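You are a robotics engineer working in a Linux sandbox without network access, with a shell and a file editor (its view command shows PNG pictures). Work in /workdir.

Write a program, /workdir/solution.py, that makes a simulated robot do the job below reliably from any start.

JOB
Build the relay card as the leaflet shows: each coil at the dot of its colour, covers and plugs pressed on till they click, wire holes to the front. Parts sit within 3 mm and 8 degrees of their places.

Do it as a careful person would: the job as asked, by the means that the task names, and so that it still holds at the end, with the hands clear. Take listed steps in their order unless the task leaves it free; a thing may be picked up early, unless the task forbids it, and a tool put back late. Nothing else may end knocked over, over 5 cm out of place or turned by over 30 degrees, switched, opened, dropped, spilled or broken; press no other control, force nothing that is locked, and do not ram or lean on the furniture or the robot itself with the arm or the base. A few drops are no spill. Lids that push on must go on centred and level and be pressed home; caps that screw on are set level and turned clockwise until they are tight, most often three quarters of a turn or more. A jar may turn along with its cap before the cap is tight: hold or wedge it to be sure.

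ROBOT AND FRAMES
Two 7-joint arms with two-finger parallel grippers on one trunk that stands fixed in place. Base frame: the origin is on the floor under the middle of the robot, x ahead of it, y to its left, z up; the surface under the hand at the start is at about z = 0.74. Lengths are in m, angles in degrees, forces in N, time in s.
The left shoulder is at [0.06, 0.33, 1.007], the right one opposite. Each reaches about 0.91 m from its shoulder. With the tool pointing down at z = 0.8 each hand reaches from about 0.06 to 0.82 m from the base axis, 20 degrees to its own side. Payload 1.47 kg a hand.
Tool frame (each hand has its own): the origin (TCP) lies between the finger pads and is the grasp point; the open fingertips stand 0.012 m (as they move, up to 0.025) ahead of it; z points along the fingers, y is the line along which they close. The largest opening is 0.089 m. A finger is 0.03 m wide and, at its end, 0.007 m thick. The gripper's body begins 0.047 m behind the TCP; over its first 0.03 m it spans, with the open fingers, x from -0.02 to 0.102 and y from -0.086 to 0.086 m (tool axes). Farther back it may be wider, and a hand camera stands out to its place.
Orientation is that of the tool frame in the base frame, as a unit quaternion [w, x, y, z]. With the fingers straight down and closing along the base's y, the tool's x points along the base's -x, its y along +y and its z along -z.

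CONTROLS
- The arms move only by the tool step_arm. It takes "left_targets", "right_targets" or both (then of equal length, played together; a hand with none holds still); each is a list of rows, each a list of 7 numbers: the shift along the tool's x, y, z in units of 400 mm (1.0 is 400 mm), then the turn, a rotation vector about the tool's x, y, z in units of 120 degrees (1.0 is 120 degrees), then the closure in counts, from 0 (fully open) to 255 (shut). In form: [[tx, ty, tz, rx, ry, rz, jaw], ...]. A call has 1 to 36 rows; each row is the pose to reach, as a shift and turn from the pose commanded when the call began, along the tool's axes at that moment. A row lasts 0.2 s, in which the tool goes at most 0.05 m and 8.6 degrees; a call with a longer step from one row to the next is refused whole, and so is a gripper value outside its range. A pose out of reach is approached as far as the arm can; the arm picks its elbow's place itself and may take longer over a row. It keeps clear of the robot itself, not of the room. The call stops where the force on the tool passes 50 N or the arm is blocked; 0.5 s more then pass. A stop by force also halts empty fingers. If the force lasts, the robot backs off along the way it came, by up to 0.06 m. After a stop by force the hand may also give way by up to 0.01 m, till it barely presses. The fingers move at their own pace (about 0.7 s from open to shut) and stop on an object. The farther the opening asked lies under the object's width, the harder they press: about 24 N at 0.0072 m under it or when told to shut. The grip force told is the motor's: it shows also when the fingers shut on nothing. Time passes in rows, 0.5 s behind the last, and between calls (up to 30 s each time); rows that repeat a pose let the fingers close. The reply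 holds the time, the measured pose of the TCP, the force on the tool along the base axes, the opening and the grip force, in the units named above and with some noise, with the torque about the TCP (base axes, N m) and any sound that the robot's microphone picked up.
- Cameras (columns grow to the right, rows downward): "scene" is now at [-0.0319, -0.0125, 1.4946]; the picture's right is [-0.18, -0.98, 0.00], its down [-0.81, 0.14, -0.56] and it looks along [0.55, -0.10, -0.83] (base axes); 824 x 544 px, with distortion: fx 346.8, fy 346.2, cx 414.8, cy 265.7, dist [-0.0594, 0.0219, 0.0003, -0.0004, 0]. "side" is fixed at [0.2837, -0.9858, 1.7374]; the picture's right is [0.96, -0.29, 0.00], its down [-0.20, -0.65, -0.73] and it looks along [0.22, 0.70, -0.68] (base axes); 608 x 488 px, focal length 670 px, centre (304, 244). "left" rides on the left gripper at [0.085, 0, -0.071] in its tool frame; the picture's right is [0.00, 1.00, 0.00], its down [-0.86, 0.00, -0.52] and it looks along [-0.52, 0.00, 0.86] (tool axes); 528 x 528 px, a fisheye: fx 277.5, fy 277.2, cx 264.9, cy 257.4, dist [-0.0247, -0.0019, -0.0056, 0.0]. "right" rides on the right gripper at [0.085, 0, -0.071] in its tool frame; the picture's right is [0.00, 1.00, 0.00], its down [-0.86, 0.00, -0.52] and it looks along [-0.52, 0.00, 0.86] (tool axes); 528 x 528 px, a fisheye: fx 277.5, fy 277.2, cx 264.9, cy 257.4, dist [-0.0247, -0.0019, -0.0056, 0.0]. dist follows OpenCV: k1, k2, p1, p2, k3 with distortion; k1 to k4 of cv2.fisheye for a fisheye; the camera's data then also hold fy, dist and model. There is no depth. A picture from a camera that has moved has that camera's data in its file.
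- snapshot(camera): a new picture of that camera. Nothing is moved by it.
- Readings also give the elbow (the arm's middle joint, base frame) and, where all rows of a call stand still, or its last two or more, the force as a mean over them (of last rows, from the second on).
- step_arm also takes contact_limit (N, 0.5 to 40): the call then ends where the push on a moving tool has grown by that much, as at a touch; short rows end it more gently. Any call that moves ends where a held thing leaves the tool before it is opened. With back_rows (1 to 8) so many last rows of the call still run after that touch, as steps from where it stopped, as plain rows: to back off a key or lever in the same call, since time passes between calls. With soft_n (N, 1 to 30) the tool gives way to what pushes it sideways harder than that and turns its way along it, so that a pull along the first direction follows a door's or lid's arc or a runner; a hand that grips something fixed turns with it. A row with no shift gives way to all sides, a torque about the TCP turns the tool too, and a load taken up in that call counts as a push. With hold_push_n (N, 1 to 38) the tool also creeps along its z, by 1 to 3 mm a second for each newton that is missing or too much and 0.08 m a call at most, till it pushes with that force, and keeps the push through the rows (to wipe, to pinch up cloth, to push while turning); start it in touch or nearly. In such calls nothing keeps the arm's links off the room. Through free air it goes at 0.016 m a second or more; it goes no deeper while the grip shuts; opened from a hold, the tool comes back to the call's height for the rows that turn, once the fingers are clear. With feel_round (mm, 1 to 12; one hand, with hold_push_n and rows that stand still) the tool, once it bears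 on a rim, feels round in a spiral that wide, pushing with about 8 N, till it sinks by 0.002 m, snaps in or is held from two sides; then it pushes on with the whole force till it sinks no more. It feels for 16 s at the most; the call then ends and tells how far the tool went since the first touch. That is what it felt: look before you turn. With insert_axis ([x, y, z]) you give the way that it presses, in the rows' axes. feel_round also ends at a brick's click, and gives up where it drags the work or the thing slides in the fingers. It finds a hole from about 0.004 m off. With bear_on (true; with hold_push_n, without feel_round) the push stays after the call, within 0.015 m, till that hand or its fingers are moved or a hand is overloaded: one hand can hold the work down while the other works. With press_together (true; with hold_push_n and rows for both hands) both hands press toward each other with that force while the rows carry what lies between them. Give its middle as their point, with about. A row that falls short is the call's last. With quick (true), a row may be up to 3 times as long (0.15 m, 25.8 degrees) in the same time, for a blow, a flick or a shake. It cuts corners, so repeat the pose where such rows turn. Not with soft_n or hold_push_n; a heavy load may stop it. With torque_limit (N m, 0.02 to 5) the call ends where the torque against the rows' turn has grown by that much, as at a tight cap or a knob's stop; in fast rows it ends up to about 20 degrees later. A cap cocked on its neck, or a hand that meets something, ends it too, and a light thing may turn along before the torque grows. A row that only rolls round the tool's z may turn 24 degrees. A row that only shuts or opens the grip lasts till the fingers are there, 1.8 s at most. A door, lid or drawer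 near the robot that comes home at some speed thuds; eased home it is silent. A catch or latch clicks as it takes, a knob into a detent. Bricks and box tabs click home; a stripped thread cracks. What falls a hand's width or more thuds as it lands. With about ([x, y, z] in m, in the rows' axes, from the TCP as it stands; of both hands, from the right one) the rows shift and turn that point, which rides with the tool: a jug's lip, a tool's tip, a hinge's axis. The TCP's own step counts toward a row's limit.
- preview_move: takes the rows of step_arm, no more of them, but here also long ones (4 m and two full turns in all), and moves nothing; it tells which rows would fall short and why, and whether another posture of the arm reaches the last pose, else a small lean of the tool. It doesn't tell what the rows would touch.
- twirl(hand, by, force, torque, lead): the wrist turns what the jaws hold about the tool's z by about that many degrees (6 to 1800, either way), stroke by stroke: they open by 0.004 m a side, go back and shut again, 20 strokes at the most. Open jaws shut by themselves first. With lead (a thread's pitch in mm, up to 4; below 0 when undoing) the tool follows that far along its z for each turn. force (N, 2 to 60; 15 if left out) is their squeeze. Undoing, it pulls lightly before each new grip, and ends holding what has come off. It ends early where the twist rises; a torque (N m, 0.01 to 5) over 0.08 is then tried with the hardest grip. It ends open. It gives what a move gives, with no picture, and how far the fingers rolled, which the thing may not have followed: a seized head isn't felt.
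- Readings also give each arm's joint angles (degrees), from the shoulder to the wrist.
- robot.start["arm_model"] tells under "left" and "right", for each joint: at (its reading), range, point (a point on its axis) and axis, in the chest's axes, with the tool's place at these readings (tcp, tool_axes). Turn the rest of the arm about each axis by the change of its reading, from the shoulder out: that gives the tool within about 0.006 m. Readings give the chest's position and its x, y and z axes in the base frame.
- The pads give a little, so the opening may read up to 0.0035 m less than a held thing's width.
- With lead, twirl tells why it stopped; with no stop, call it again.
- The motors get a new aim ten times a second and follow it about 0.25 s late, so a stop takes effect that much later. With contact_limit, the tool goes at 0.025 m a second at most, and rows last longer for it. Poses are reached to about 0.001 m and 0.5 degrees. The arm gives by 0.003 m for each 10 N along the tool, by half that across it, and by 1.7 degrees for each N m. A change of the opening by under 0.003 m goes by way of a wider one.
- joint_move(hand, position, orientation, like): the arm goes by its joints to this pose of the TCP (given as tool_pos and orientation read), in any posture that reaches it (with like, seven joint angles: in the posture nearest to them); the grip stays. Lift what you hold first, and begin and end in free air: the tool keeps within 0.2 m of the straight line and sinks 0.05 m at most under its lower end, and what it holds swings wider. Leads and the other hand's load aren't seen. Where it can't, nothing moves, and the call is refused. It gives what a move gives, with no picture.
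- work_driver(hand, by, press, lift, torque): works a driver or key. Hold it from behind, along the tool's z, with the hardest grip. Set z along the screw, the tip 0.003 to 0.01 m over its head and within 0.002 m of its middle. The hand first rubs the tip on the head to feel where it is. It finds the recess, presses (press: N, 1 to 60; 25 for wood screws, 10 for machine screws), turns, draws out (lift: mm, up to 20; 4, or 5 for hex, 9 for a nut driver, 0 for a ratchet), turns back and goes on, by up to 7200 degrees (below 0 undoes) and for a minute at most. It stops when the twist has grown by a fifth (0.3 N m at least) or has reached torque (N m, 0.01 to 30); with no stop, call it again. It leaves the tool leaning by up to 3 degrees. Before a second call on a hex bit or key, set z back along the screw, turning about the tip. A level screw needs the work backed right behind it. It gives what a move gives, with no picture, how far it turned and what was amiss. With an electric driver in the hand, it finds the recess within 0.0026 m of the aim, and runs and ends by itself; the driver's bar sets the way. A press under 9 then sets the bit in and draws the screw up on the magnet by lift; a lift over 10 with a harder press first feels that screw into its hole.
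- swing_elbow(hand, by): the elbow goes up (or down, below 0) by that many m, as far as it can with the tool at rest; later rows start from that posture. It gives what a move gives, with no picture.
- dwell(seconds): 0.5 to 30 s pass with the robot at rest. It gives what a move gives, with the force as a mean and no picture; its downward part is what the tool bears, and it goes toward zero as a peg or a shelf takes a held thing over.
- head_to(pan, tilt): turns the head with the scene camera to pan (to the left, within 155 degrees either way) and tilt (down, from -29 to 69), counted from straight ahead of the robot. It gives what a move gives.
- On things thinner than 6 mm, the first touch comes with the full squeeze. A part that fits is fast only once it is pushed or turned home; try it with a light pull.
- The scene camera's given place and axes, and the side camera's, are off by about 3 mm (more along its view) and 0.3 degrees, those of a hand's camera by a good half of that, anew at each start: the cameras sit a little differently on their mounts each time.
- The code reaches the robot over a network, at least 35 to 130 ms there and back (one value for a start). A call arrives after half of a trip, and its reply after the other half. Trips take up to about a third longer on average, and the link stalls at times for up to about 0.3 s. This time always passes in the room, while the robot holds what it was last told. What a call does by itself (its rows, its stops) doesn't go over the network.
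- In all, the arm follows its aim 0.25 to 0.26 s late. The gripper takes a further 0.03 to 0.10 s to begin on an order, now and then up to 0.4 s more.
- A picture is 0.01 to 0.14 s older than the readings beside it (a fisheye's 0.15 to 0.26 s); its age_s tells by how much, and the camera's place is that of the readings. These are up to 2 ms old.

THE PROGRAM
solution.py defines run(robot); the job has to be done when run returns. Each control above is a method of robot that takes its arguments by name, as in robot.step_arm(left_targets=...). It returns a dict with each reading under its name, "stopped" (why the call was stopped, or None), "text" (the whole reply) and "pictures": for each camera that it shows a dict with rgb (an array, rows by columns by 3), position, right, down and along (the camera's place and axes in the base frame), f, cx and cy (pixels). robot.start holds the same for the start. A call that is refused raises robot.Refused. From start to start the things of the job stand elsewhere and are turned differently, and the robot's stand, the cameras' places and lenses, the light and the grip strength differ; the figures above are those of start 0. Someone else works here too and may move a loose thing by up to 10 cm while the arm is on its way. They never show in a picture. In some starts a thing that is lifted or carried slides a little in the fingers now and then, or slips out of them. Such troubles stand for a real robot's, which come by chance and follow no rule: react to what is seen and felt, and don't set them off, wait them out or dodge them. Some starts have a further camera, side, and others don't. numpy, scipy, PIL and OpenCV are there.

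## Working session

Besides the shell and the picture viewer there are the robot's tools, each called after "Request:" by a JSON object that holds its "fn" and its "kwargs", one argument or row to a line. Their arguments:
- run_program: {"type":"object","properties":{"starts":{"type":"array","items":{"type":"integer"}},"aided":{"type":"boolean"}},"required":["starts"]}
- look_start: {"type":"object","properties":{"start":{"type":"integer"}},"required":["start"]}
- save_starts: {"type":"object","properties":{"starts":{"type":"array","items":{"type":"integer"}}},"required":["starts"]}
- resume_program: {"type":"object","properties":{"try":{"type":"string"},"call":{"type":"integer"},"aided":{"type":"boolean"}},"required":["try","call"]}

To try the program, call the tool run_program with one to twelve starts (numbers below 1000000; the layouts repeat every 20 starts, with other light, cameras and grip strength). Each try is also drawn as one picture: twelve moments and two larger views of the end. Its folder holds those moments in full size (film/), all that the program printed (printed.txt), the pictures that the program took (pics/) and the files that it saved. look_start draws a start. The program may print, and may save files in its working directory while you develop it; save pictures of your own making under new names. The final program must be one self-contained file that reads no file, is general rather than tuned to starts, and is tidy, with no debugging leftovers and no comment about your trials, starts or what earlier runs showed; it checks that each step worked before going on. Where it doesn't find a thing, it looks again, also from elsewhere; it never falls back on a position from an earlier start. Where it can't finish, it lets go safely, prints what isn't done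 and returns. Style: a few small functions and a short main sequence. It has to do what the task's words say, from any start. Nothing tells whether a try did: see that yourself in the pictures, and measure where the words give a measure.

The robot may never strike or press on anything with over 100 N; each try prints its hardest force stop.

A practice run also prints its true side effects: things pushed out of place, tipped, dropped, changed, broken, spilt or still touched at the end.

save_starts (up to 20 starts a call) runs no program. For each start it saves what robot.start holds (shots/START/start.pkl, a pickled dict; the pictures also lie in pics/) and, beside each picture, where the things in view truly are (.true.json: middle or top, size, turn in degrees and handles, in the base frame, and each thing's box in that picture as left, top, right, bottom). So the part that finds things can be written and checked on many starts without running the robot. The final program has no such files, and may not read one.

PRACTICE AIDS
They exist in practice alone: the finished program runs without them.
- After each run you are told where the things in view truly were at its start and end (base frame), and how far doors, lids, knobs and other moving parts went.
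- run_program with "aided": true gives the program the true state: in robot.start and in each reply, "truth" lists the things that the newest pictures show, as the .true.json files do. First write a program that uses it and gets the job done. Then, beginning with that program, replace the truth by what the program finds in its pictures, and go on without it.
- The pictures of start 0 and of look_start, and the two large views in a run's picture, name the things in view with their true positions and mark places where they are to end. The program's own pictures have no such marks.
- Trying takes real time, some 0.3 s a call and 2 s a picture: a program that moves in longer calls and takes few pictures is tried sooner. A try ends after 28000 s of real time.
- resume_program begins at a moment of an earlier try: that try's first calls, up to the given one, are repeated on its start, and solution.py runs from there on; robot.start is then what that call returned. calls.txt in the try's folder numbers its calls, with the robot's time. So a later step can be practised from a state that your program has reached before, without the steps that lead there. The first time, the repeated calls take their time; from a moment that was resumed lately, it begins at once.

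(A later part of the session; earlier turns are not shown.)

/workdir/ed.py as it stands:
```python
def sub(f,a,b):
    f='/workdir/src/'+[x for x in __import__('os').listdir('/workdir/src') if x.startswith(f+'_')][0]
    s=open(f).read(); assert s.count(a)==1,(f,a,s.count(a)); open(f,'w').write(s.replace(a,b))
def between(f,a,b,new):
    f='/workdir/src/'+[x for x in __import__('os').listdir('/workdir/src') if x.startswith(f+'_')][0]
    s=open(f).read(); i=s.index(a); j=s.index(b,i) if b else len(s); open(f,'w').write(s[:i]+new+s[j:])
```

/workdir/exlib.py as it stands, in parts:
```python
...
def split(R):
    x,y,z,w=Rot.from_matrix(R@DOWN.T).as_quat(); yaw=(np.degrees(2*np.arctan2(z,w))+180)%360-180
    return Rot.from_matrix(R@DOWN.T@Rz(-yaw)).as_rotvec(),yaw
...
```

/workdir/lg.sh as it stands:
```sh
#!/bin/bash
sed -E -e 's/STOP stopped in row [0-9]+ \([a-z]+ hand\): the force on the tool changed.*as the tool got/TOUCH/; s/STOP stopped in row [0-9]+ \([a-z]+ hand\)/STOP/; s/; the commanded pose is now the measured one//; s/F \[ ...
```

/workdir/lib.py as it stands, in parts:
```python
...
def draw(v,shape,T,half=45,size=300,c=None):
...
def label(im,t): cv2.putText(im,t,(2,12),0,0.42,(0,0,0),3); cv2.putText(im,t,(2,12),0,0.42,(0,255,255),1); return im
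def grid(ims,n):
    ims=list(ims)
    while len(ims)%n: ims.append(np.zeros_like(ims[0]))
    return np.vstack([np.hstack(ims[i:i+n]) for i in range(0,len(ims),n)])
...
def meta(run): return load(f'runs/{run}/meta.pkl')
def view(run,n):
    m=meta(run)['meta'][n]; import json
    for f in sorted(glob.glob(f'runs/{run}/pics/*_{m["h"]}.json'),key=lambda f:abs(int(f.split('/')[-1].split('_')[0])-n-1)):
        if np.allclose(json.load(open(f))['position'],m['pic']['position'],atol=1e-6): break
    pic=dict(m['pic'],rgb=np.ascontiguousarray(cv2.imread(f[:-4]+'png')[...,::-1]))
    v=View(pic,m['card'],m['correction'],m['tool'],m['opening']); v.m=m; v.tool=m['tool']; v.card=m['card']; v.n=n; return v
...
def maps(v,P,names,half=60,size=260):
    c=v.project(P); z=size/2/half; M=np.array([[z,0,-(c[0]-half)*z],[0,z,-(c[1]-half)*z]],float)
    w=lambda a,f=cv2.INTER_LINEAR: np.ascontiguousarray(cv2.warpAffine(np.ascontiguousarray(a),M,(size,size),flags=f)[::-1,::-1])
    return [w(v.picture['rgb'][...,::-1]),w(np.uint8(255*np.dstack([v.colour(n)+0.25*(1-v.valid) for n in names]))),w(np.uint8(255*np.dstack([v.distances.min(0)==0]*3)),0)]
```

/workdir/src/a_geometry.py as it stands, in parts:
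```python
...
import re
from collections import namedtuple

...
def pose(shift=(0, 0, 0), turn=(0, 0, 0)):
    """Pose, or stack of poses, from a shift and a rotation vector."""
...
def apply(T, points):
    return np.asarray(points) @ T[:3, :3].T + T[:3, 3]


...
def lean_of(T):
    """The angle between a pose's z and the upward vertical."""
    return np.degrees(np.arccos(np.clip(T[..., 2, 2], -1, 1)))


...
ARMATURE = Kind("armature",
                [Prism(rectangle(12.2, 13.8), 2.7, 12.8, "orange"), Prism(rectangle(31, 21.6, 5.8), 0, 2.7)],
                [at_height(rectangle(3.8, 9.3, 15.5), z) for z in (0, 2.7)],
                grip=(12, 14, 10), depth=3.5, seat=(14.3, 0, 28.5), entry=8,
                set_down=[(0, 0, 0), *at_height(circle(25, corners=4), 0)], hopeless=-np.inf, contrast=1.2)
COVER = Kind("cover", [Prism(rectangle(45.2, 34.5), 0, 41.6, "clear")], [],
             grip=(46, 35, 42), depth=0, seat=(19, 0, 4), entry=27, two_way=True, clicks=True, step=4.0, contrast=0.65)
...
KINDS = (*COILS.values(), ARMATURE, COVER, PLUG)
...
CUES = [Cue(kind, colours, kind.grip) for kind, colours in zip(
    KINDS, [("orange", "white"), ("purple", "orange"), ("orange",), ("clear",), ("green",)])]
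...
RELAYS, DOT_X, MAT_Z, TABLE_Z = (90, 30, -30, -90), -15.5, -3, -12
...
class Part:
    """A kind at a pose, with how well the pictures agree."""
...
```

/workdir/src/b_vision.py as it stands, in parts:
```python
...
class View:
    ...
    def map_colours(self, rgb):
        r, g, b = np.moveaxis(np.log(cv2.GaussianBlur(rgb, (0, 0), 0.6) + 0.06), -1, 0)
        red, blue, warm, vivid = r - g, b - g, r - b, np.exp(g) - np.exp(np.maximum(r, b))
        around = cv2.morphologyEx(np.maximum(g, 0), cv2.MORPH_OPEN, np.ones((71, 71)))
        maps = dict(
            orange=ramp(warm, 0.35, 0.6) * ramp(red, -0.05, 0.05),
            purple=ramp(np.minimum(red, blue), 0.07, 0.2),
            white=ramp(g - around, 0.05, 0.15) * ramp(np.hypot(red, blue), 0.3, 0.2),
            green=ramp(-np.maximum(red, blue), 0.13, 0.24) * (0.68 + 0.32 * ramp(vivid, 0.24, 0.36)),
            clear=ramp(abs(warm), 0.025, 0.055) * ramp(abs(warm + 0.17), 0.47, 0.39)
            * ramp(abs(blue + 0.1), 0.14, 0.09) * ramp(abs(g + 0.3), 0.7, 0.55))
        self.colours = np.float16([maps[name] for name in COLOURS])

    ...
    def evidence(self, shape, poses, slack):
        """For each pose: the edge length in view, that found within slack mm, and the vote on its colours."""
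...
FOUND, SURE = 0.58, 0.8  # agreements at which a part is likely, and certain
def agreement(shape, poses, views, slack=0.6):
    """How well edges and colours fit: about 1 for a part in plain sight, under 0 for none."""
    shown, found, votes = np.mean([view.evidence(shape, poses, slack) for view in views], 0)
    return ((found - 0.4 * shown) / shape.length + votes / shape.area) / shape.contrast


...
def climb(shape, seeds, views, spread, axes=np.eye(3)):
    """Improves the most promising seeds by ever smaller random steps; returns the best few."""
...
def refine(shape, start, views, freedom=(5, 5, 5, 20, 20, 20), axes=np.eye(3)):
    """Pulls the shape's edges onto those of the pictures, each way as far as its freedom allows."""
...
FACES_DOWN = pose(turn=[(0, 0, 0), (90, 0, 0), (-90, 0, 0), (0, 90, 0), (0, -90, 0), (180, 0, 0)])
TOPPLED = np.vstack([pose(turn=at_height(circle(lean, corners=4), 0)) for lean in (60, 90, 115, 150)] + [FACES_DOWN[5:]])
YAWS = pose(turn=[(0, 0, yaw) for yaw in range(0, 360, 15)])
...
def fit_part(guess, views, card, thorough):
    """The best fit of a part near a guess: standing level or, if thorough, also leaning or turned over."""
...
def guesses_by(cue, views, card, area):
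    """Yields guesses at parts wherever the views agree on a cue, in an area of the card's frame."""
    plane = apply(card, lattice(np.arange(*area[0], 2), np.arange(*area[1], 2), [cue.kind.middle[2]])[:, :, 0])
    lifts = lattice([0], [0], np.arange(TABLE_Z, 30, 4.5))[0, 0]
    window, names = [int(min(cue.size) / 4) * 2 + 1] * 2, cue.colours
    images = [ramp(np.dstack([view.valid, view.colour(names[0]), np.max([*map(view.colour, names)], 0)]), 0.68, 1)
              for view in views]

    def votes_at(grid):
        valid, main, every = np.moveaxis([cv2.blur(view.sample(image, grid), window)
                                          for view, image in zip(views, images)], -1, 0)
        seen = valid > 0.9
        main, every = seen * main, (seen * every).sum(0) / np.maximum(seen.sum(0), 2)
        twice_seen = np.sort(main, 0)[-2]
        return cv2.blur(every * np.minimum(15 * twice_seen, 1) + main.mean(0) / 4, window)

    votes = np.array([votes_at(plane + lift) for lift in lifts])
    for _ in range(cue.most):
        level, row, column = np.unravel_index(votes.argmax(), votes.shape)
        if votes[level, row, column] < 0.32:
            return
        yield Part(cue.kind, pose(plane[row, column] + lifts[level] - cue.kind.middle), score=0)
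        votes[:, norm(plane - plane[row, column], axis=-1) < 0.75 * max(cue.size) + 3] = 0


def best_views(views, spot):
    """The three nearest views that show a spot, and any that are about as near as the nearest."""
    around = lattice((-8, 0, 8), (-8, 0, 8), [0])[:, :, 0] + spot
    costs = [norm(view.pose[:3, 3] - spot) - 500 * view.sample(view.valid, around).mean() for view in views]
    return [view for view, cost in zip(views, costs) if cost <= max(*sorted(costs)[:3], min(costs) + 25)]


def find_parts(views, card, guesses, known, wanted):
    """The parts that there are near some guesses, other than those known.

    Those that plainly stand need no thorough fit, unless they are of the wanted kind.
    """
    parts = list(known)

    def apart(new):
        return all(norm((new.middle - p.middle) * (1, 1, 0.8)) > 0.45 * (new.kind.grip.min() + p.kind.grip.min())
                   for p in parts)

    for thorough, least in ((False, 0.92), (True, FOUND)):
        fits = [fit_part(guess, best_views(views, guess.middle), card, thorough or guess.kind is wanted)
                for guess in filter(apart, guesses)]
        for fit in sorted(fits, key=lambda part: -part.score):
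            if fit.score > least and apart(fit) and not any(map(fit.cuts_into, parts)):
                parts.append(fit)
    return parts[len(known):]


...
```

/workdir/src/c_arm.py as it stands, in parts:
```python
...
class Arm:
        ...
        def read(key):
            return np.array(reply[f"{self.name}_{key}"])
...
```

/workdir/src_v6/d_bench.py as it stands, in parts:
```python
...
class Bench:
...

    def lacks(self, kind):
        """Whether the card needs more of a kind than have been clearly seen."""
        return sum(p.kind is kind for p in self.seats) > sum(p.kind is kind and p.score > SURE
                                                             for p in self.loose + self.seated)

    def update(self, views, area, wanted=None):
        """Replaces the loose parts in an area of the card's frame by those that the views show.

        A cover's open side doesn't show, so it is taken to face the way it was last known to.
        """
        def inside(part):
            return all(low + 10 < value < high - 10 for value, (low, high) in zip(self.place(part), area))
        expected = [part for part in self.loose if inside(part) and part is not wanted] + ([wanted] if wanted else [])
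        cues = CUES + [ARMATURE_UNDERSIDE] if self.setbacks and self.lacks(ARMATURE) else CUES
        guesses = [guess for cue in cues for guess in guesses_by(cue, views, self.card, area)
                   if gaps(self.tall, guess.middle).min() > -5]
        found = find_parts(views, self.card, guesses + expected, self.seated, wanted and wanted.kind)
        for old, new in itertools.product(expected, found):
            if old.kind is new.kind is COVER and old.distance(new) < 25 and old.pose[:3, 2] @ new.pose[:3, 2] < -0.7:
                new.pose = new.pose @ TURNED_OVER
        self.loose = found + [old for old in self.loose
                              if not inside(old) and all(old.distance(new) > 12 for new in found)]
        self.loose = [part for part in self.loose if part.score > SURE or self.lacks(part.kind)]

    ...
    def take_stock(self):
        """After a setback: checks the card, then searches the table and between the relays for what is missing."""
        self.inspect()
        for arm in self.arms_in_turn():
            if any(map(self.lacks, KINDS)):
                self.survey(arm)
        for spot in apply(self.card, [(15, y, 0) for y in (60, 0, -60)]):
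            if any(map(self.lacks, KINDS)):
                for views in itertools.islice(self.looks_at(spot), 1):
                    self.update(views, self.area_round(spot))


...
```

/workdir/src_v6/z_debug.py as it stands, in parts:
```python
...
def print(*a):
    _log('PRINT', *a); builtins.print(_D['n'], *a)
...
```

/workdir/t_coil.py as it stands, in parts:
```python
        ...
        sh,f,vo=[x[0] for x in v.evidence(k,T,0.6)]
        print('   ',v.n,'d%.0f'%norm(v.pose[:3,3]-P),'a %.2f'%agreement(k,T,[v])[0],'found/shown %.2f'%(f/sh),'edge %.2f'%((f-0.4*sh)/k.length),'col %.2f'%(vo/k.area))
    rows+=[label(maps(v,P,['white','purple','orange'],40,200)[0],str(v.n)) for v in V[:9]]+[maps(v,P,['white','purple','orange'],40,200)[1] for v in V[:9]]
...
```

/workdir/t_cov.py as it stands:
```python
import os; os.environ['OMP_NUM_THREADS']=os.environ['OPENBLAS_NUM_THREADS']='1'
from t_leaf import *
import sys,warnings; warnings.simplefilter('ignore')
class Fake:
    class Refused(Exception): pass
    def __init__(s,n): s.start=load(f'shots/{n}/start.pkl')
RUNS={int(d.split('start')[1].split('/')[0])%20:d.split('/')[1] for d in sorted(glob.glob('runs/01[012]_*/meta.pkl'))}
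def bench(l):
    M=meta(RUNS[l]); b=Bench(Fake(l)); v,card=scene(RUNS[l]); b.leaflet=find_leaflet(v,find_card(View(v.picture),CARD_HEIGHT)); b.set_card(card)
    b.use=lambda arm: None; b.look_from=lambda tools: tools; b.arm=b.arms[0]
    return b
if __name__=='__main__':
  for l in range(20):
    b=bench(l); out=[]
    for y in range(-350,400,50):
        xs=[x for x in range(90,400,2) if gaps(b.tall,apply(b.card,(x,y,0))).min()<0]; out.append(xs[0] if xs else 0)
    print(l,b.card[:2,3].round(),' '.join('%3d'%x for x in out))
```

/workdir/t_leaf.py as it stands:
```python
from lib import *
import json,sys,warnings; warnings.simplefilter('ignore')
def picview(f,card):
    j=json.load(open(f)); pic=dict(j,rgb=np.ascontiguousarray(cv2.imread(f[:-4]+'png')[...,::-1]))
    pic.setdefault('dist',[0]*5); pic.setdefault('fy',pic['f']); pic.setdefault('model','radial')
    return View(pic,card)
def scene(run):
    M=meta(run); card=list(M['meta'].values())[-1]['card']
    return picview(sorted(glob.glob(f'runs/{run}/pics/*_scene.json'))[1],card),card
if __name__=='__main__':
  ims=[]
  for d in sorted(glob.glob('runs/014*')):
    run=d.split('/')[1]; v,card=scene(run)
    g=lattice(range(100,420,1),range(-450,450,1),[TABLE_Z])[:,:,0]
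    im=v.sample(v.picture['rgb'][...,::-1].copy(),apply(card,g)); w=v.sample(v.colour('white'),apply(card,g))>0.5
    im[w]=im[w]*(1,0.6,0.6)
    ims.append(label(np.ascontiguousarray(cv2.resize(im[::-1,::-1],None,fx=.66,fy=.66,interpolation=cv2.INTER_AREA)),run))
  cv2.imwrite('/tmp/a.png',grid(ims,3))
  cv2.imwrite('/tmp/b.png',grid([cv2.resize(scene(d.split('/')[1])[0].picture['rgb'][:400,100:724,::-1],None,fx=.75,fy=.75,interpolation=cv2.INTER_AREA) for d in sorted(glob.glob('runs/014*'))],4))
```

```bash
cd /workdir && cat > e11.py <<'EOF'
from ed import *
sub('b','''def find_parts(views, card, guesses, known, wanted):
    """The parts that there are near some guesses, other than those known.
''','''def find_parts(views, card, guesses, known, wanted, lacking=()):
    """The parts that there are near some guesses, other than those known; in doubt, those of a lacking kind.
''')
sub('b','''key=lambda part: -part.score):
            if fit.score > least''','''key=lambda part: -part.score - 0.12 * (part.kind in lacking)):
            if fit.score > least''')
sub('d','''self.seated, wanted and wanted.kind)''','''self.seated, wanted and wanted.kind, self.lacking())''')
sub('d','''    def lacks(self, kind):
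        """Whether the card needs more of a kind than have been clearly seen."""
        return sum(p.kind is kind for p in self.seats) > sum(p.kind is kind and p.score > SURE
                                                             for p in self.loose + self.seated)
''','''    def lacking(self):
        """The kinds of which the card needs more than have been clearly seen."""
        return Counter(p.kind for p in self.seats) - Counter(p.kind for p in self.loose + self.seated if p.score > SURE)
''')
sub('d','self.setbacks and self.lacks(ARMATURE)','self.setbacks and ARMATURE in self.lacking()')
sub('d','or self.lacks(part.kind)]','or part.kind in self.lacking()]')
s=open('/workdir/src/d_bench.py').read().replace('any(map(self.lacks, KINDS))','self.lacking()'); open('/workdir/src/d_bench.py','w').write(s)
sub('a','from collections import namedtuple','from collections import Counter, namedtuple')
EOF
python e11.py; grep -n "lacks" src/*; ./lg.sh 015_start125 | grep -n -B14 -A6 "55 N" | head -40 | cut -c1-220; ./lg.sh 015_start133 | grep -n -A22 "STRESS drop cover" | cut -c1-200
```

```text
708- 534 1093s r s (30.0 47.2 130.2|64.1 20.0 -0.2) w46.0 g0 
709- 535 1094s r s (30.2 47.5 153.2|64.1 20.0 -0.2) w46.0 g0 
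710-PRINT Setback: STRESS drop cover.
711- 536 snap right
712-> shows [v536] armature (15.2 30.0 26.3|0.1 0 0) 0.75 0.39 True
713- 537 1101s r j (21.0 21.8 86.3|-0.4 -0.3 -0.7) F [-2.8 -6. 8.4] w47.6 g4 J[33, 26, 4, 105, -3, 50, -141] d4 
714- 538 1102s r s (23.3 21.7 86.6|-0.4 -0.5 -0.3) F [ -4.2 -12.6 18.8] w46.3 g28 
715- 539 snap right
716- 540 1104s r j (26.9 -20.0 96.2|1.0 -1.4 1.8) F [ 1.5 -5.5 -3.8] w0.0 g23 J[27, 20, 6, 112, -2, 46, -148] d8 STOP stopped (right hand): the held thing left the tool
717-PRINT Setback: stopped (right hand): the held thing left the tool.
718- 541 snap right
719- 542 1108s r j (53.9 -15.7 85.7|-135.1 0.1 0.4) F [ 2.4 -5.1 7.3] w0.0 g22 J[32, 26, 0, 104, 0, 50, -14] d1 
720- 543 1109s r s (53.2 -16.5 85.0|-135.4 0.5 0.2) F [ 4.5 -9.8 11.7] w0.0 g22 
721- 544 snap right
722: 545 1110s r j (43.0 5.2 106.4|-136.8 2.2 1.9) F [ 1. -1.8 4.8] w0.0 g23 J[34, 24, 0, 105, -2, 49, -8] d9 STOP stopped (right hand): the force on the tool passed its limit at 55 N (the readings are from after the sto
723:PRINT Setback: stopped (right hand): the force on the tool passed its limit at 55 N (the readings are from after the stop).
724- 546 snap right
725: 547 1113s r j (50.3 72.3 81.0|134.7 0.1 0.1) w0.0 g23 J[39, 36, -1, 90, 1, 55, 83] d1 stops so far: 1, the hardest at 55 N
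726: 548 1114s r s (50.2 72.2 81.1|134.7 0.1 0) w0.0 g22 stops so far: 1, the hardest at 55 N
727- 549 snap right
728: 550 1116s r j (-28.6 -5.3 81.2|134.7 0.1 0) F [ 0.6 0. -1.3] w0.0 g22 J[38, 17, -1, 119, 0, 44, 82] d1 stops so far: 1, the hardest at 55 N
729: 551 1117s r s (-28.4 -5.0 81.1|134.7 0.1 0.1) w0.0 g23 stops so far: 1, the hardest at 55 N
730- 552 snap right
731-> shows [v549 v552] armature (15.3 30.6 28.9|0.1 0 0.0) 1.12 0.54 True
732-> shows [v549 v552] armature (14.8 -30.9 28.9|6.5 0 0) 1.09 0.49 True
733: 553 1118s r j (-28.2 -65.2 81.2|134.7 0.1 0) w0.0 g23 J[34, 11, -3, 127, 1, 42, 76] d3 stops so far: 1, the hardest at 55 N
734: 554 1120s r s (-28.0 -65.3 81.1|134.7 0.1 0) w0.0 g22 stops so far: 1, the hardest at 55 N
735- 555 snap right
736: 556 1121s r j (50.0 12.5 80.9|134.7 0.1 0.1) w0.0 g23 J[34, 29, 0, 100, 0, 51, 79] d0 stops so far: 1, the hardest at 55 N
737: 557 1122s r s (49.9 12.4 81.0|134.7 0.1 0.1) w0.0 g23 stops so far: 1, the hardest at 55 N
738- 558 snap right
739-> shows [v555 v558] armature (15.0 -31.3 29.2|6.6 0 0.0) 1.06 0.52 True
740: 559 1127s r j (56.8 5.6 81.0|-45.2 0 0.1) w0.0 g23 J[30, 29, 3, 100, -2, 51, -101] d3 stops so far: 1, the hardest at 55 N
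741: 560 1128s r s (56.8 5.6 81.2|-45.2 0 0.1) w0.0 g23 stops so far: 1, the hardest at 55 N
742- 561 snap right
743: 562 1130s r j (-21.3 -72.0 81.0|-45.2 0 0.3) w0.0 g23 J[29, 12, 1, 127, 0, 42, -105] d1 stops so far: 1, the hardest at 55 N
744: 563 1131s r s (-21.2 -71.9 81.0|-45.2 0 0.1) w0.0 g22 stops so far: 1, the hardest at 55 N
745- 564 snap right
746-> shows [v561 v564] armature (14.6 -30.4 29.3|6.7 0 0) 1.05 0.53 True
747: 565 1133s r j (-1.4 -83.1 81.2|-21.9 0.1 0.1) w0.0 g22 J[28, 14, 0, 124, 0, 43, -131] d0 stops so far: 1, the hardest at 55 N
975:PRINT Setback: STRESS drop cover.
976- 754 snap right
977-> shows [v754] armature (14.2 30.8 31.4|-5.1 0 0) 0.79 0.44 True
978-> shows [v754] armature (14.9 -30.4 28.8|-2.6 0 0) 0.78 0.46 True
979-> shows [v754] armature (15.5 -92.7 24.4|1.8 -3.0 -5.9) 0.90 0.57 True
980- 755 1723s r j (-28.3 -54.5 81.4|-134.7 0 -0.1) w45.7 g0 J[30, 6, 7, 135, -1, 40, -8] d7 
981- 756 1725s r s (-28.4 -54.4 81.5|-134.7 0 -0.1) w0.0 g18 
982- 757 snap right
983- 758 1727s r j (49.9 -131.8 81.0|-134.7 0 -0.1) w0.0 g18 J[21, 10, 1, 128, 0, 42, -22] d1 
984- 759 1728s r s (49.9 -131.8 81.0|-134.7 0 -0.1) w0.0 g19 
985- 760 snap right
986-> shows [v757 v760] armature (14.7 -90.7 28.8|0.2 0 0) 1.08 0.54 True
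987- 761 1731s r j (40.8 -55.2 124.1|-89.8 0.1 0.1) w0.0 g18 J[30, 10, 2, 120, 0, 50, -59] d2 
988- 762 1732s r s (40.8 -55.1 124.1|-89.8 0.1 0.1) w0.0 g19 
989- 763 snap right
990- 764 1734s r j (-129.0 -54.4 123.7|-89.8 0.1 0.1) w0.0 g18 J[45, -14, 1, 148, 0, 46, -45] d1 
991- 765 1736s r s (-129.8 -55.5 123.8|-89.8 0.1 0.1) w0.0 g18 
992- 766 snap right
993- 767 1738s r j (-129.7 -195.6 124.3|-89.8 0.2 0.1) w0.0 g18 J[25, -33, 0, 162, 0, 50, -65] d0 
994- 768 1739s r s (-129.6 -195.3 124.3|-89.8 0.1 0.1) w0.0 g19 
995- 769 snap right
996- 770 1740s r j (40.8 -194.9 123.9|-89.8 0.2 0) w0.0 g19 J[17, 1, -2, 132, 0, 47, -75] d2 
997- 771 1742s r s (40.3 -194.8 123.9|-89.8 0.1 0.1) w0.0 g19 
```

```bash
cd /workdir && cat > t_high.py <<'EOF'
from t_cov import *
for run in sorted(glob.glob('runs/01[0125]_*/meta.pkl')):
    run=run.split('/')[1]; M=meta(run); seen={}
    for n,m in M['meta'].items():
        for t in m['truth'] or []:
            q=apply(inv(m['card']),np.array(t['centre'])*1000)
            if q[2]>42 and any(t['name'].endswith(k.name) for k in KINDS) and norm(np.array(t['centre'])*1000-m['tool'][:3,3])>45: seen.setdefault((t['name'],tuple((q/5).round()*5),round(t['tilt'],-1)),[]).append(n)
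    for k,v in seen.items(): print(run,k[0],np.array(k[1]),k[2],v[0],v[-1],len(v))
EOF
python t_high.py; ./lg.sh 015_start133 | sed -n '997,1100p' | grep -v snap | cut -c1-220 | grep -E "^>|PRINT|F \[|=="
```

```text
012_start82 relay armature [-70. -30.  55.] 10 1511 1511 1
012_start82 relay armature [-90.  90.  45.] 10 1511 1511 1
012_start82 relay armature [-55. -85.  60.] 10 1511 1511 1
012_start82 white coil [-65. -90.  45.] 10 1511 1511 1
012_start82 relay armature [-80.  30.  50.] 10 1511 1511 1
012_start82 clear relay cover [-60. -90.  50.] 10 1511 1511 1
012_start82 clear relay cover [-70. -30.  45.] 10 1511 1511 1
012_start82 relay armature [-55. -35.  45.] 10 1518 1602 27
012_start82 relay armature [-75.  85.  45.] 10 1518 1524 3
012_start82 relay armature [-45. -90.  40.] 10 1518 1602 26
012_start82 relay armature [-65.  25.  45.] 10 1518 1602 27
012_start82 relay armature [-70.  85.  45.] 10 1531 1602 24
012_start82 relay armature [-45. -30.  40.] 10 1605 1623 7
012_start82 relay armature [-55.  90.  40.] 10 1605 1623 7
012_start82 relay armature [-50.  30.  40.] 10 1605 1623 7
012_start82 relay armature [-95. 130.  45.] 0 1631 1728 32
012_start82 relay armature [-60.  80.  45.] 0 1631 1728 32
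012_start82 green terminal plug [-25.  25.  60.] 90 1636 1686 17
012_start82 relay armature [-45.  40.  40.] 0 1737 2051 99
012_start82 relay armature [-90. 150.  40.] 0 1737 1801 21
012_start82 relay armature [-25. -15.  40.] 0 1737 2051 98
012_start82 relay armature [-70.  95.  40.] 0 1737 1801 21
012_start82 relay armature [-80. 155.  45.] 10 1808 1808 1
012_start82 relay armature [-60. 100.  45.] 10 1808 1808 1
012_start82 relay armature [-85. 155.  40.] 0 1813 2051 79
012_start82 relay armature [-65. 100.  40.] 0 1813 2051 78
012_start82 green terminal plug [-50.  35.  60.] 90 1813 1866 18
012_start82 relay armature [-70. 160.  45.] 10 2058 2188 2
012_start82 relay armature [-55. 105.  40.] 10 2058 2188 2
012_start82 relay armature [-40.  45.  40.] 0 2063 2181 33
012_start82 relay armature [-75. 160.  40.] 0 2063 2181 34
012_start82 relay armature [-25. -10.  40.] 0 2063 2181 33
012_start82 relay armature [-60. 105.  40.] 0 2063 2181 34
012_start82 green terminal plug [-35.  35.  65.] 0 2063 2117 18
012_start91 relay armature [15. 95. 45.] 0 2252 2895 141
012_start91 relay armature [15. 35. 45.] 0 2548 2726 40
012_start91 relay armature [15. 90. 45.] 0 2901 3041 32
012_start91 relay armature [20. 90. 45.] 0 3047 3248 45
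012_start94 relay armature [-135.  -45.   60.] 0 813 813 1
012_start94 relay armature [-135. -105.   65.] 0 813 813 1
012_start94 relay armature [-135.   70.   50.] 0 813 813 1
012_start94 white coil [-140. -110.   45.] 0 813 813 1
012_start94 clear relay cover [-185.  -10.   45.] 160 813 813 1
012_start94 relay armature [-175.  -50.   50.] 20 820 838 6
012_start94 relay armature [-180. -110.   50.] 20 820 835 5
012_start94 relay armature [-160.   70.   50.] 20 820 835 5
012_start94 relay armature [-165.   10.   50.] 20 820 835 5
012_start94 relay armature [-185. -110.   50.] 20 838 838 1
012_start94 relay armature [-160.   65.   50.] 20 838 838 1
012_start94 relay armature [-170.    5.   50.] 20 838 838 1
012_start94 relay armature [-180.  -50.   45.] 20 846 846 1
012_start94 relay armature [-190. -110.   45.] 20 846 846 1
012_start94 relay armature [-160.   65.   45.] 20 846 846 1
012_start94 relay armature [-170.    5.   45.] 20 846 846 1
015_start125 clear relay cover [ 5. 30. 45.] 30 536 536 1
015_start125 clear relay cover [25.  5. 55.] 120 541 541 1
015_start125 clear relay cover [50. 10. 45.] 80 544 544 1
015_start125 clear relay cover [45. 20. 55.] 80 546 546 1
015_start127 relay armature [-65. 130.  45.] 0 1043 1052 4
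015_start127 relay armature [-70.  70.  45.] 0 1043 1052 4
015_start127 relay armature [-75.   5.  45.] 0 1043 1052 4
015_start127 relay armature [-55. 190.  45.] 0 1043 1052 4
015_start127 relay armature [-70. 125.  45.] 0 1074 1117 12
015_start127 relay armature [-75.  60.  45.] 0 1074 1117 12
015_start127 relay armature [-80.   5.  45.] 0 1074 1117 12
015_start127 relay armature [-60. 185.  45.] 0 1074 1117 12
015_start127 relay armature [-70. 100.  45.] 0 1139 1230 13
015_start127 relay armature [-70.  40.  45.] 0 1139 1230 13
015_start127 relay armature [-70. -20.  45.] 0 1139 1210 12
015_start127 relay armature [-70. 160.  45.] 0 1139 1230 13
015_start127 relay armature [-65. -20.  45.] 0 1230 1230 1
015_start133 clear relay cover [ 15. -10.  45.] 60 754 754 1
015_start133 relay armature [20. 90. 45.] 0 822 825 2
015_start133 clear relay cover [ 20. -10.  50.] 40 822 822 1
 773 1744s r j (40.7 -324.0 123.7|-89.8 0.1 0.1) F [-0.1 1.2 -0.2] w0.0 g19 J[8, -2, -10, 136, 0, 46, -92] d10 
> update [v763 v766 v769 v772 v775 v778 v781 v784] [cover(51.0 -260.1 -2.8|179.8 0 0)1.13 cover(50.7 -190.0 -2.6|179.7 0 0)1.07 plug(-110.2 -179.5 -3.5|-93.9 0 0)0.97 plug(-129.9 -60.6 -3.1|1.3 0 0.0)0.92 plug(-129.2 -21
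 785 1786s r j (-89.0 -461.1 248.1|-89.7 -0.1 0.1) F [-0.8 1. 0.1] w0.0 g19 J[-24, -30, -2, 139, -1, 70, -116] d3 
> update [v789 v792 v795 v798 v801 v804 v807 v810] [] n 15 cpu19.7
> update [v813 v816] [] n 15 cpu4.0
 820 1846s l j (50.3 36.9 86.8|134.9 0.7 0.1) F [ 0.1 -1.1 3. ] w0.3 g18 J[36, 20, 0, 113, 0, 46, -10] d1 
> update [v819 v822] [] n 15 cpu4.8
> update [v825 v828] [] n 15 cpu6.5
== 828 fill cover(19.0 30.0 4.0|0.0 0 0.0)1.00
> plan_move -> [cover(51.0 -260.1 -2.8|179.8 0 0)1.13 right G[0.0 (0 0 45.0|0.0 0 0) w34.5 o46] (19.0 30.0 4.0|0.0 0 0.0) True] cpu0.0
> update [v833 v836] [cover(51.2 -259.5 -2.4|-0.1 0 0)1.27] n 15 cpu9.5
> plan_move -> [cover(51.2 -259.5 -2.4|-0.1 0 0)1.27 right G[0.0 (0.0 0 45.0|180.0 0 0) w34.5 o46] (19.0 30.0 4.0|0.0 0 0.0) True] cpu0.0
> shows [v839] cover (51.1 -259.6 -2.4|-0.2 0 0) 0.96 0.32 True
> shows [v842] cover (51.1 -259.7 -2.5|-0.4 0 0) -0.17 0.22 False
PRINT Setback: the cover is no longer where it was.
```

```bash
cd /workdir && cat > t_top.py <<'EOF'
from t_cov import *
run='015_start133'; M=meta(run); V=[view(run,n) for n in (754,757,760,763,766,789,792,798,813,816,819,822)]; card=V[0].card
for v in V: print(v.n,[(apply(inv(card),np.array(t['centre'])*1000).round().tolist(),t['tilt'],t['yaw']) for t in v.m['truth'] if 'cover' in t['name'] and abs(apply(inv(card),np.array(t['centre'])*1000)[1])<70])
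P=apply(card,(15,-10,45))
cv2.imwrite('/tmp/a.png',grid([label(maps(v,P,['clear']*3,90,300)[i],str(v.n)) for j in (0,6) for i in (0,1) for v in V[j:j+6]],6))
EOF
python t_top.py
```

```text
754 [([13.0, -9.0, 44.0], 58, -167.0)]
757 [([7.0, -9.0, 39.0], 60, -171.0)]
760 [([7.0, -9.0, 39.0], 60, -171.0)]
763 [([7.0, -9.0, 39.0], 60, -171.0)]
766 [([7.0, -9.0, 39.0], 60, -171.0)]
789 [([7.0, -9.0, 39.0], 60, -171.0)]
792 [([7.0, -9.0, 39.0], 60, -171.0)]
798 [([7.0, -9.0, 39.0], 60, -171.0)]
813 [([7.0, -9.0, 39.0], 60, -171.0)]
816 [([7.0, -9.0, 39.0], 60, -171.0)]
819 [([1.0, -22.0, 38.0], 42, -164.0)]
822 [([18.0, -9.0, 52.0], 35, -177.0)]
```

View /tmp/a.png

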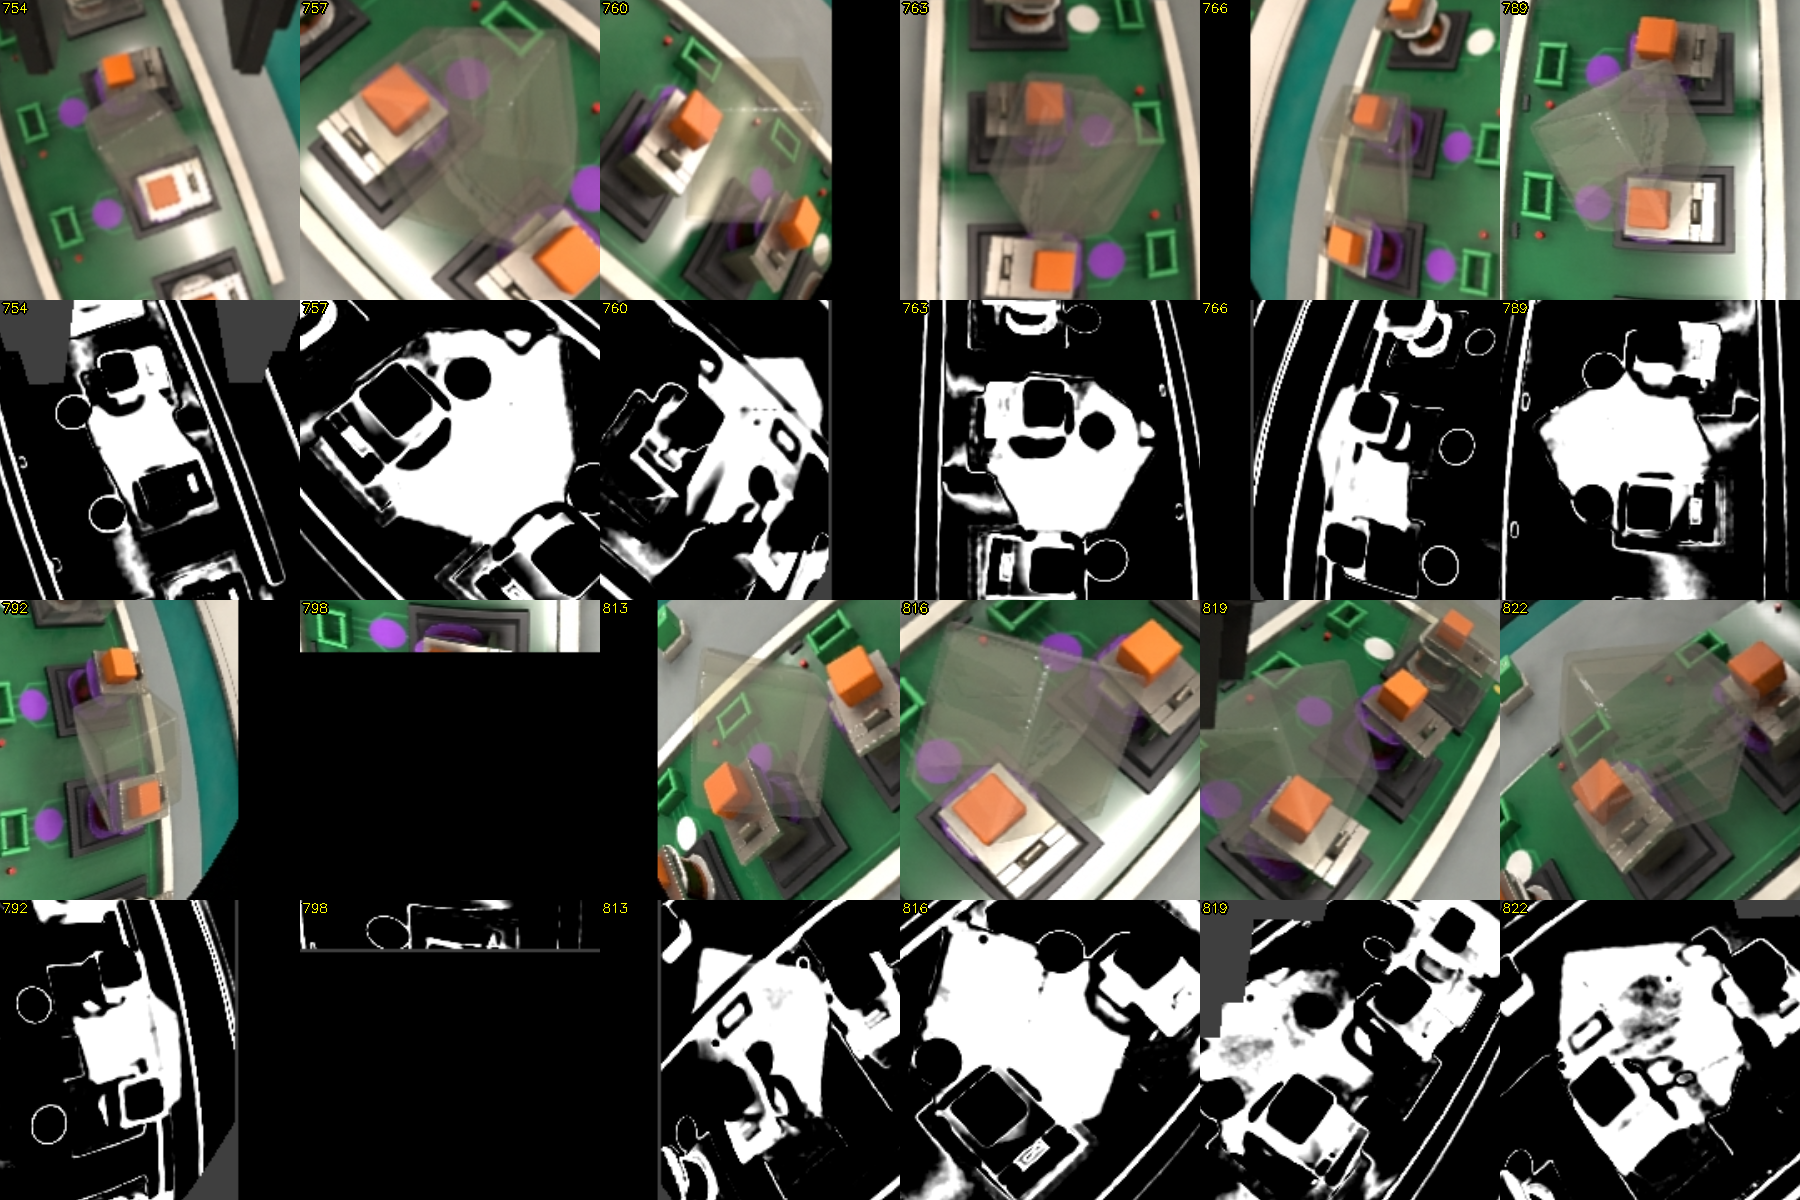

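```bash
cd /workdir && cat > t_top.py <<'EOF'
from t_cov import *
run='015_start133'; M=meta(run); ims=[]
for n in (763,789,813):
    e=[e for e in M['events'] if e[0]=='update' and e[1][0]==n][0]; V=[view(run,i) for i in e[1]]; card=V[0].card; q=(7,-9,39); P=apply(card,q)
    seated=[Part(KIND[k],T) for k,T in V[-1].m['seated']]
    for g in guesses_by(CUES[3],V,card,e[2] if n!=813 else [(-40,70),(-55,55)]):
        if norm((g.middle-P)[:2])>40: continue
        BV=best_views(V,g.middle); f=fit_part(g,BV,card,True)
        ap=lambda new: min(norm((new.middle - p.middle) * (1, 1, 0.8)) - 0.45 * (new.kind.grip.min() + p.kind.grip.min()) for p in seated)
        print(n,[v.n for v in BV],'guess',(g.middle-P).round(),'ap %.0f'%ap(g),'fit',(f.middle-P).round(),'%.2f'%f.score,round(lean_of(f.pose)),'cuts',any(map(f.cuts_into,seated)),'ap %.0f'%ap(f))
        ims+=[draw(v,COVER,f.pose,90,300) for v in BV[:2]]
cv2.imwrite('/tmp/a.png',grid(ims,6))
EOF
python t_top.py
```

```text
763 [763, 766, 772] guess [ 1. 27. -3.] ap -7 fit [ 1. 11. -2.] 0.13 0 cuts False ap 8
763 [763, 766, 772] guess [ 21.  -5. -21.] ap -3 fit [ 12.  -2. -13.] 0.04 32 cuts True ap -3
789 [789, 792, 798] guess [  1. -11.   6.] ap -7 fit [ 0. -2. -0.] 0.34 144 cuts True ap -0
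789 [789, 792, 798] guess [ 21.  21. -26.] ap -1 fit [ 26.  13. -27.] -0.09 83 cuts True ap 8
789 [789, 792, 798] guess [-19.  21.  -3.] ap 11 fit [ 0.  7. -9.] 0.19 0 cuts False ap 6
813 [813, 816] guess [-19.   6. -30.] ap 14 fit [-22.   9. -37.] -0.57 0 cuts False ap 19
813 [813, 816] guess [19. 12. 10.] ap 11 fit [ 5. 13. -1.] 0.23 138 cuts True ap 6
813 [813, 816] guess [  5. -24. -30.] ap -16 fit [  1. -10. -18.] 0.17 0 cuts False ap -12
```

```bash
cd /workdir && cat > t_top2.py <<'EOF'
from t_cov import *
run='015_start133'; M=meta(run); V=[view(run,n) for n in (757,760,763,766,789,792,813,816)]; card=V[0].card; P=apply(card,(7,-9,39)); k=COVER
seeds=(pose(P)@YAWS[:,None]@pose(turn=(60,0,0))@YAWS[:12]@pose(-k.middle)).reshape(-1,4,4)
T=refine(k,climb(k,seeds,V,[2,2,2,6,6,8])[0],V); print(apply(T,k.middle)-P,lean_of(T))
def rep():
  for v in V:
    sh,f,vo=[x[0] for x in v.evidence(k,T,0.6)]
    print('   ',v.n,'d%.0f'%norm(v.pose[:3,3]-P),'a %.2f'%agreement(k,T,[v])[0],'found/shown %.2f'%(f/sh),'edge %.2f'%((f-0.4*sh)/k.length),'col %.2f'%(vo/k.area))
rep()
for v in V: v.colours[4]=np.maximum(v.colours[4],0.5*v.colours[:2].max(0))
rep()
cv2.imwrite('/tmp/a.png',grid([draw(v,k,T,90,300) for v in V]+[maps(v,P,['clear']*3,90,300)[2] for v in V],4)); pickle.dump(T,open('/tmp/covT.pkl','wb'))
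EOF
python t_top2.py
```

```text
[-0.84  0.54  0.23] 61.08260798402368
    757 d120 a 0.53 found/shown 0.52 edge 0.13 col 0.22
    760 d168 a 0.20 found/shown 0.37 edge -0.03 col 0.16
    763 d167 a 0.57 found/shown 0.58 edge 0.19 col 0.18
    766 d213 a 0.67 found/shown 0.66 edge 0.27 col 0.17
    789 d162 a 0.52 found/shown 0.55 edge 0.16 col 0.17
    792 d209 a 0.83 found/shown 0.73 edge 0.34 col 0.20
    813 d162 a 0.60 found/shown 0.61 edge 0.23 col 0.16
    816 d120 a 0.51 found/shown 0.58 edge 0.19 col 0.14
    757 d120 a 0.63 found/shown 0.52 edge 0.13 col 0.28
    760 d168 a 0.30 found/shown 0.37 edge -0.03 col 0.22
    763 d167 a 0.66 found/shown 0.58 edge 0.19 col 0.24
    766 d213 a 0.80 found/shown 0.66 edge 0.27 col 0.25
    789 d162 a 0.63 found/shown 0.55 edge 0.16 col 0.25
    792 d209 a 0.95 found/shown 0.73 edge 0.34 col 0.28
    813 d162 a 0.68 found/shown 0.61 edge 0.23 col 0.22
    816 d120 a 0.62 found/shown 0.58 edge 0.19 col 0.21
```

View /tmp/a.png

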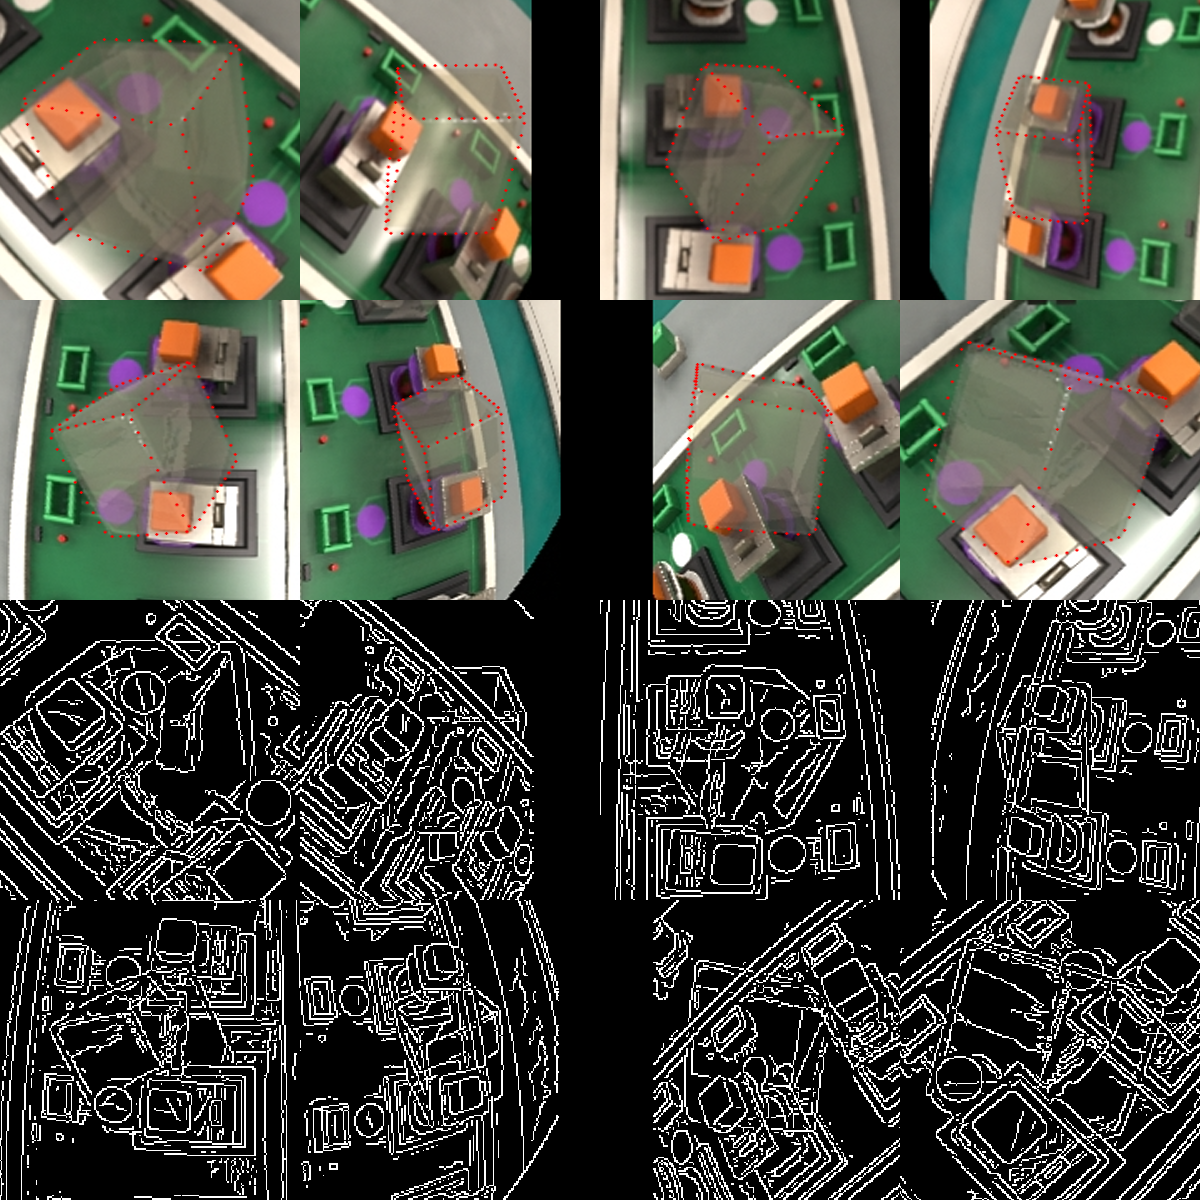

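```bash
cd /workdir && cat > e12.py <<'EOF'
from ed import *
sub('b','''        self.colours = np.float16([maps''','''        maps["clear"] = np.max([maps["clear"], maps["orange"] / 2, maps["purple"] / 2], 0)  # these show through
        self.colours = np.float16([maps''')
between('b','''    def apart(new):''','''    for thorough, least''','''    def rivals(new):
        return [p for p in parts if not (new.kind is COVER and p in known and not p.kind.clicks)]  # it is hollow

    def apart(new):
        return all(norm((new.middle - p.middle) * (1, 1, 0.8)) > 0.45 * (new.kind.grip.min() + p.kind.grip.min())
                   for p in rivals(new))

''')
sub('b','map(fit.cuts_into, parts)','map(fit.cuts_into, rivals(fit))')
sub('b','np.arange(TABLE_Z, 30, 4.5)','np.arange(TABLE_Z, 35, 4.5)')
EOF
python e12.py; python t_top.py; sed -i 's/circle(lean, corners=4), 0)) for lean in (60/circle(lean, corners=8), 0)) for lean in (60/' src/b_vision.py; python t_top.py
```

```text
763 [763, 766, 772] guess [ 1. 27. -3.] ap -7 fit [-3. 24. -0.] 0.22 32 cuts True ap -2
763 [763, 766, 772] guess [ 21.  -5. -21.] ap -3 fit [ 19.  -8. -21.] -0.34 118 cuts False ap -7
789 [789, 792, 798] guess [  1. -11.   6.] ap -7 fit [ 0. -1.  0.] 0.58 43 cuts True ap 1
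789 [789, 792, 798] guess [ 21.  21. -26.] ap -1 fit [ 14.  19. -21.] -0.51 44 cuts True ap -4
789 [789, 792, 798] guess [-19.  21.  -3.] ap 11 fit [-2.  3. -8.] 0.24 39 cuts False ap 4
813 [813, 816] guess [-19.   6. -30.] ap 14 fit [-21.   7. -34.] -0.36 0 cuts False ap 17
813 [813, 816] guess [19. 12. 10.] ap 11 fit [ 2.  2. -0.] 0.27 65 cuts False ap 3
813 [813, 816] guess [  5. -24. -30.] ap -16 fit [ -5. -15. -23.] -0.47 33 cuts False ap -11
763 [763, 766, 772] guess [ 1. 27. -3.] ap -7 fit [-3. 24. -0.] 0.22 32 cuts True ap -2
763 [763, 766, 772] guess [ 21.  -5. -21.] ap -3 fit [ 11.  -4. -18.] -0.29 141 cuts False ap -7
789 [789, 792, 798] guess [  1. -11.   6.] ap -7 fit [ 0. -1.  0.] 0.57 43 cuts True ap 1
789 [789, 792, 798] guess [ 21.  21. -26.] ap -1 fit [ 14.  19. -21.] -0.51 44 cuts True ap -4
789 [789, 792, 798] guess [-19.  21.  -3.] ap 11 fit [-0. 12. -4.] 0.24 140 cuts True ap 7
813 [813, 816] guess [-19.   6. -30.] ap 14 fit [-21.   7. -34.] -0.36 0 cuts False ap 17
813 [813, 816] guess [19. 12. 10.] ap 11 fit [11. 11.  3.] 0.32 90 cuts False ap 8
813 [813, 816] guess [  5. -24. -30.] ap -16 fit [ -5. -15. -23.] -0.47 33 cuts False ap -11
```

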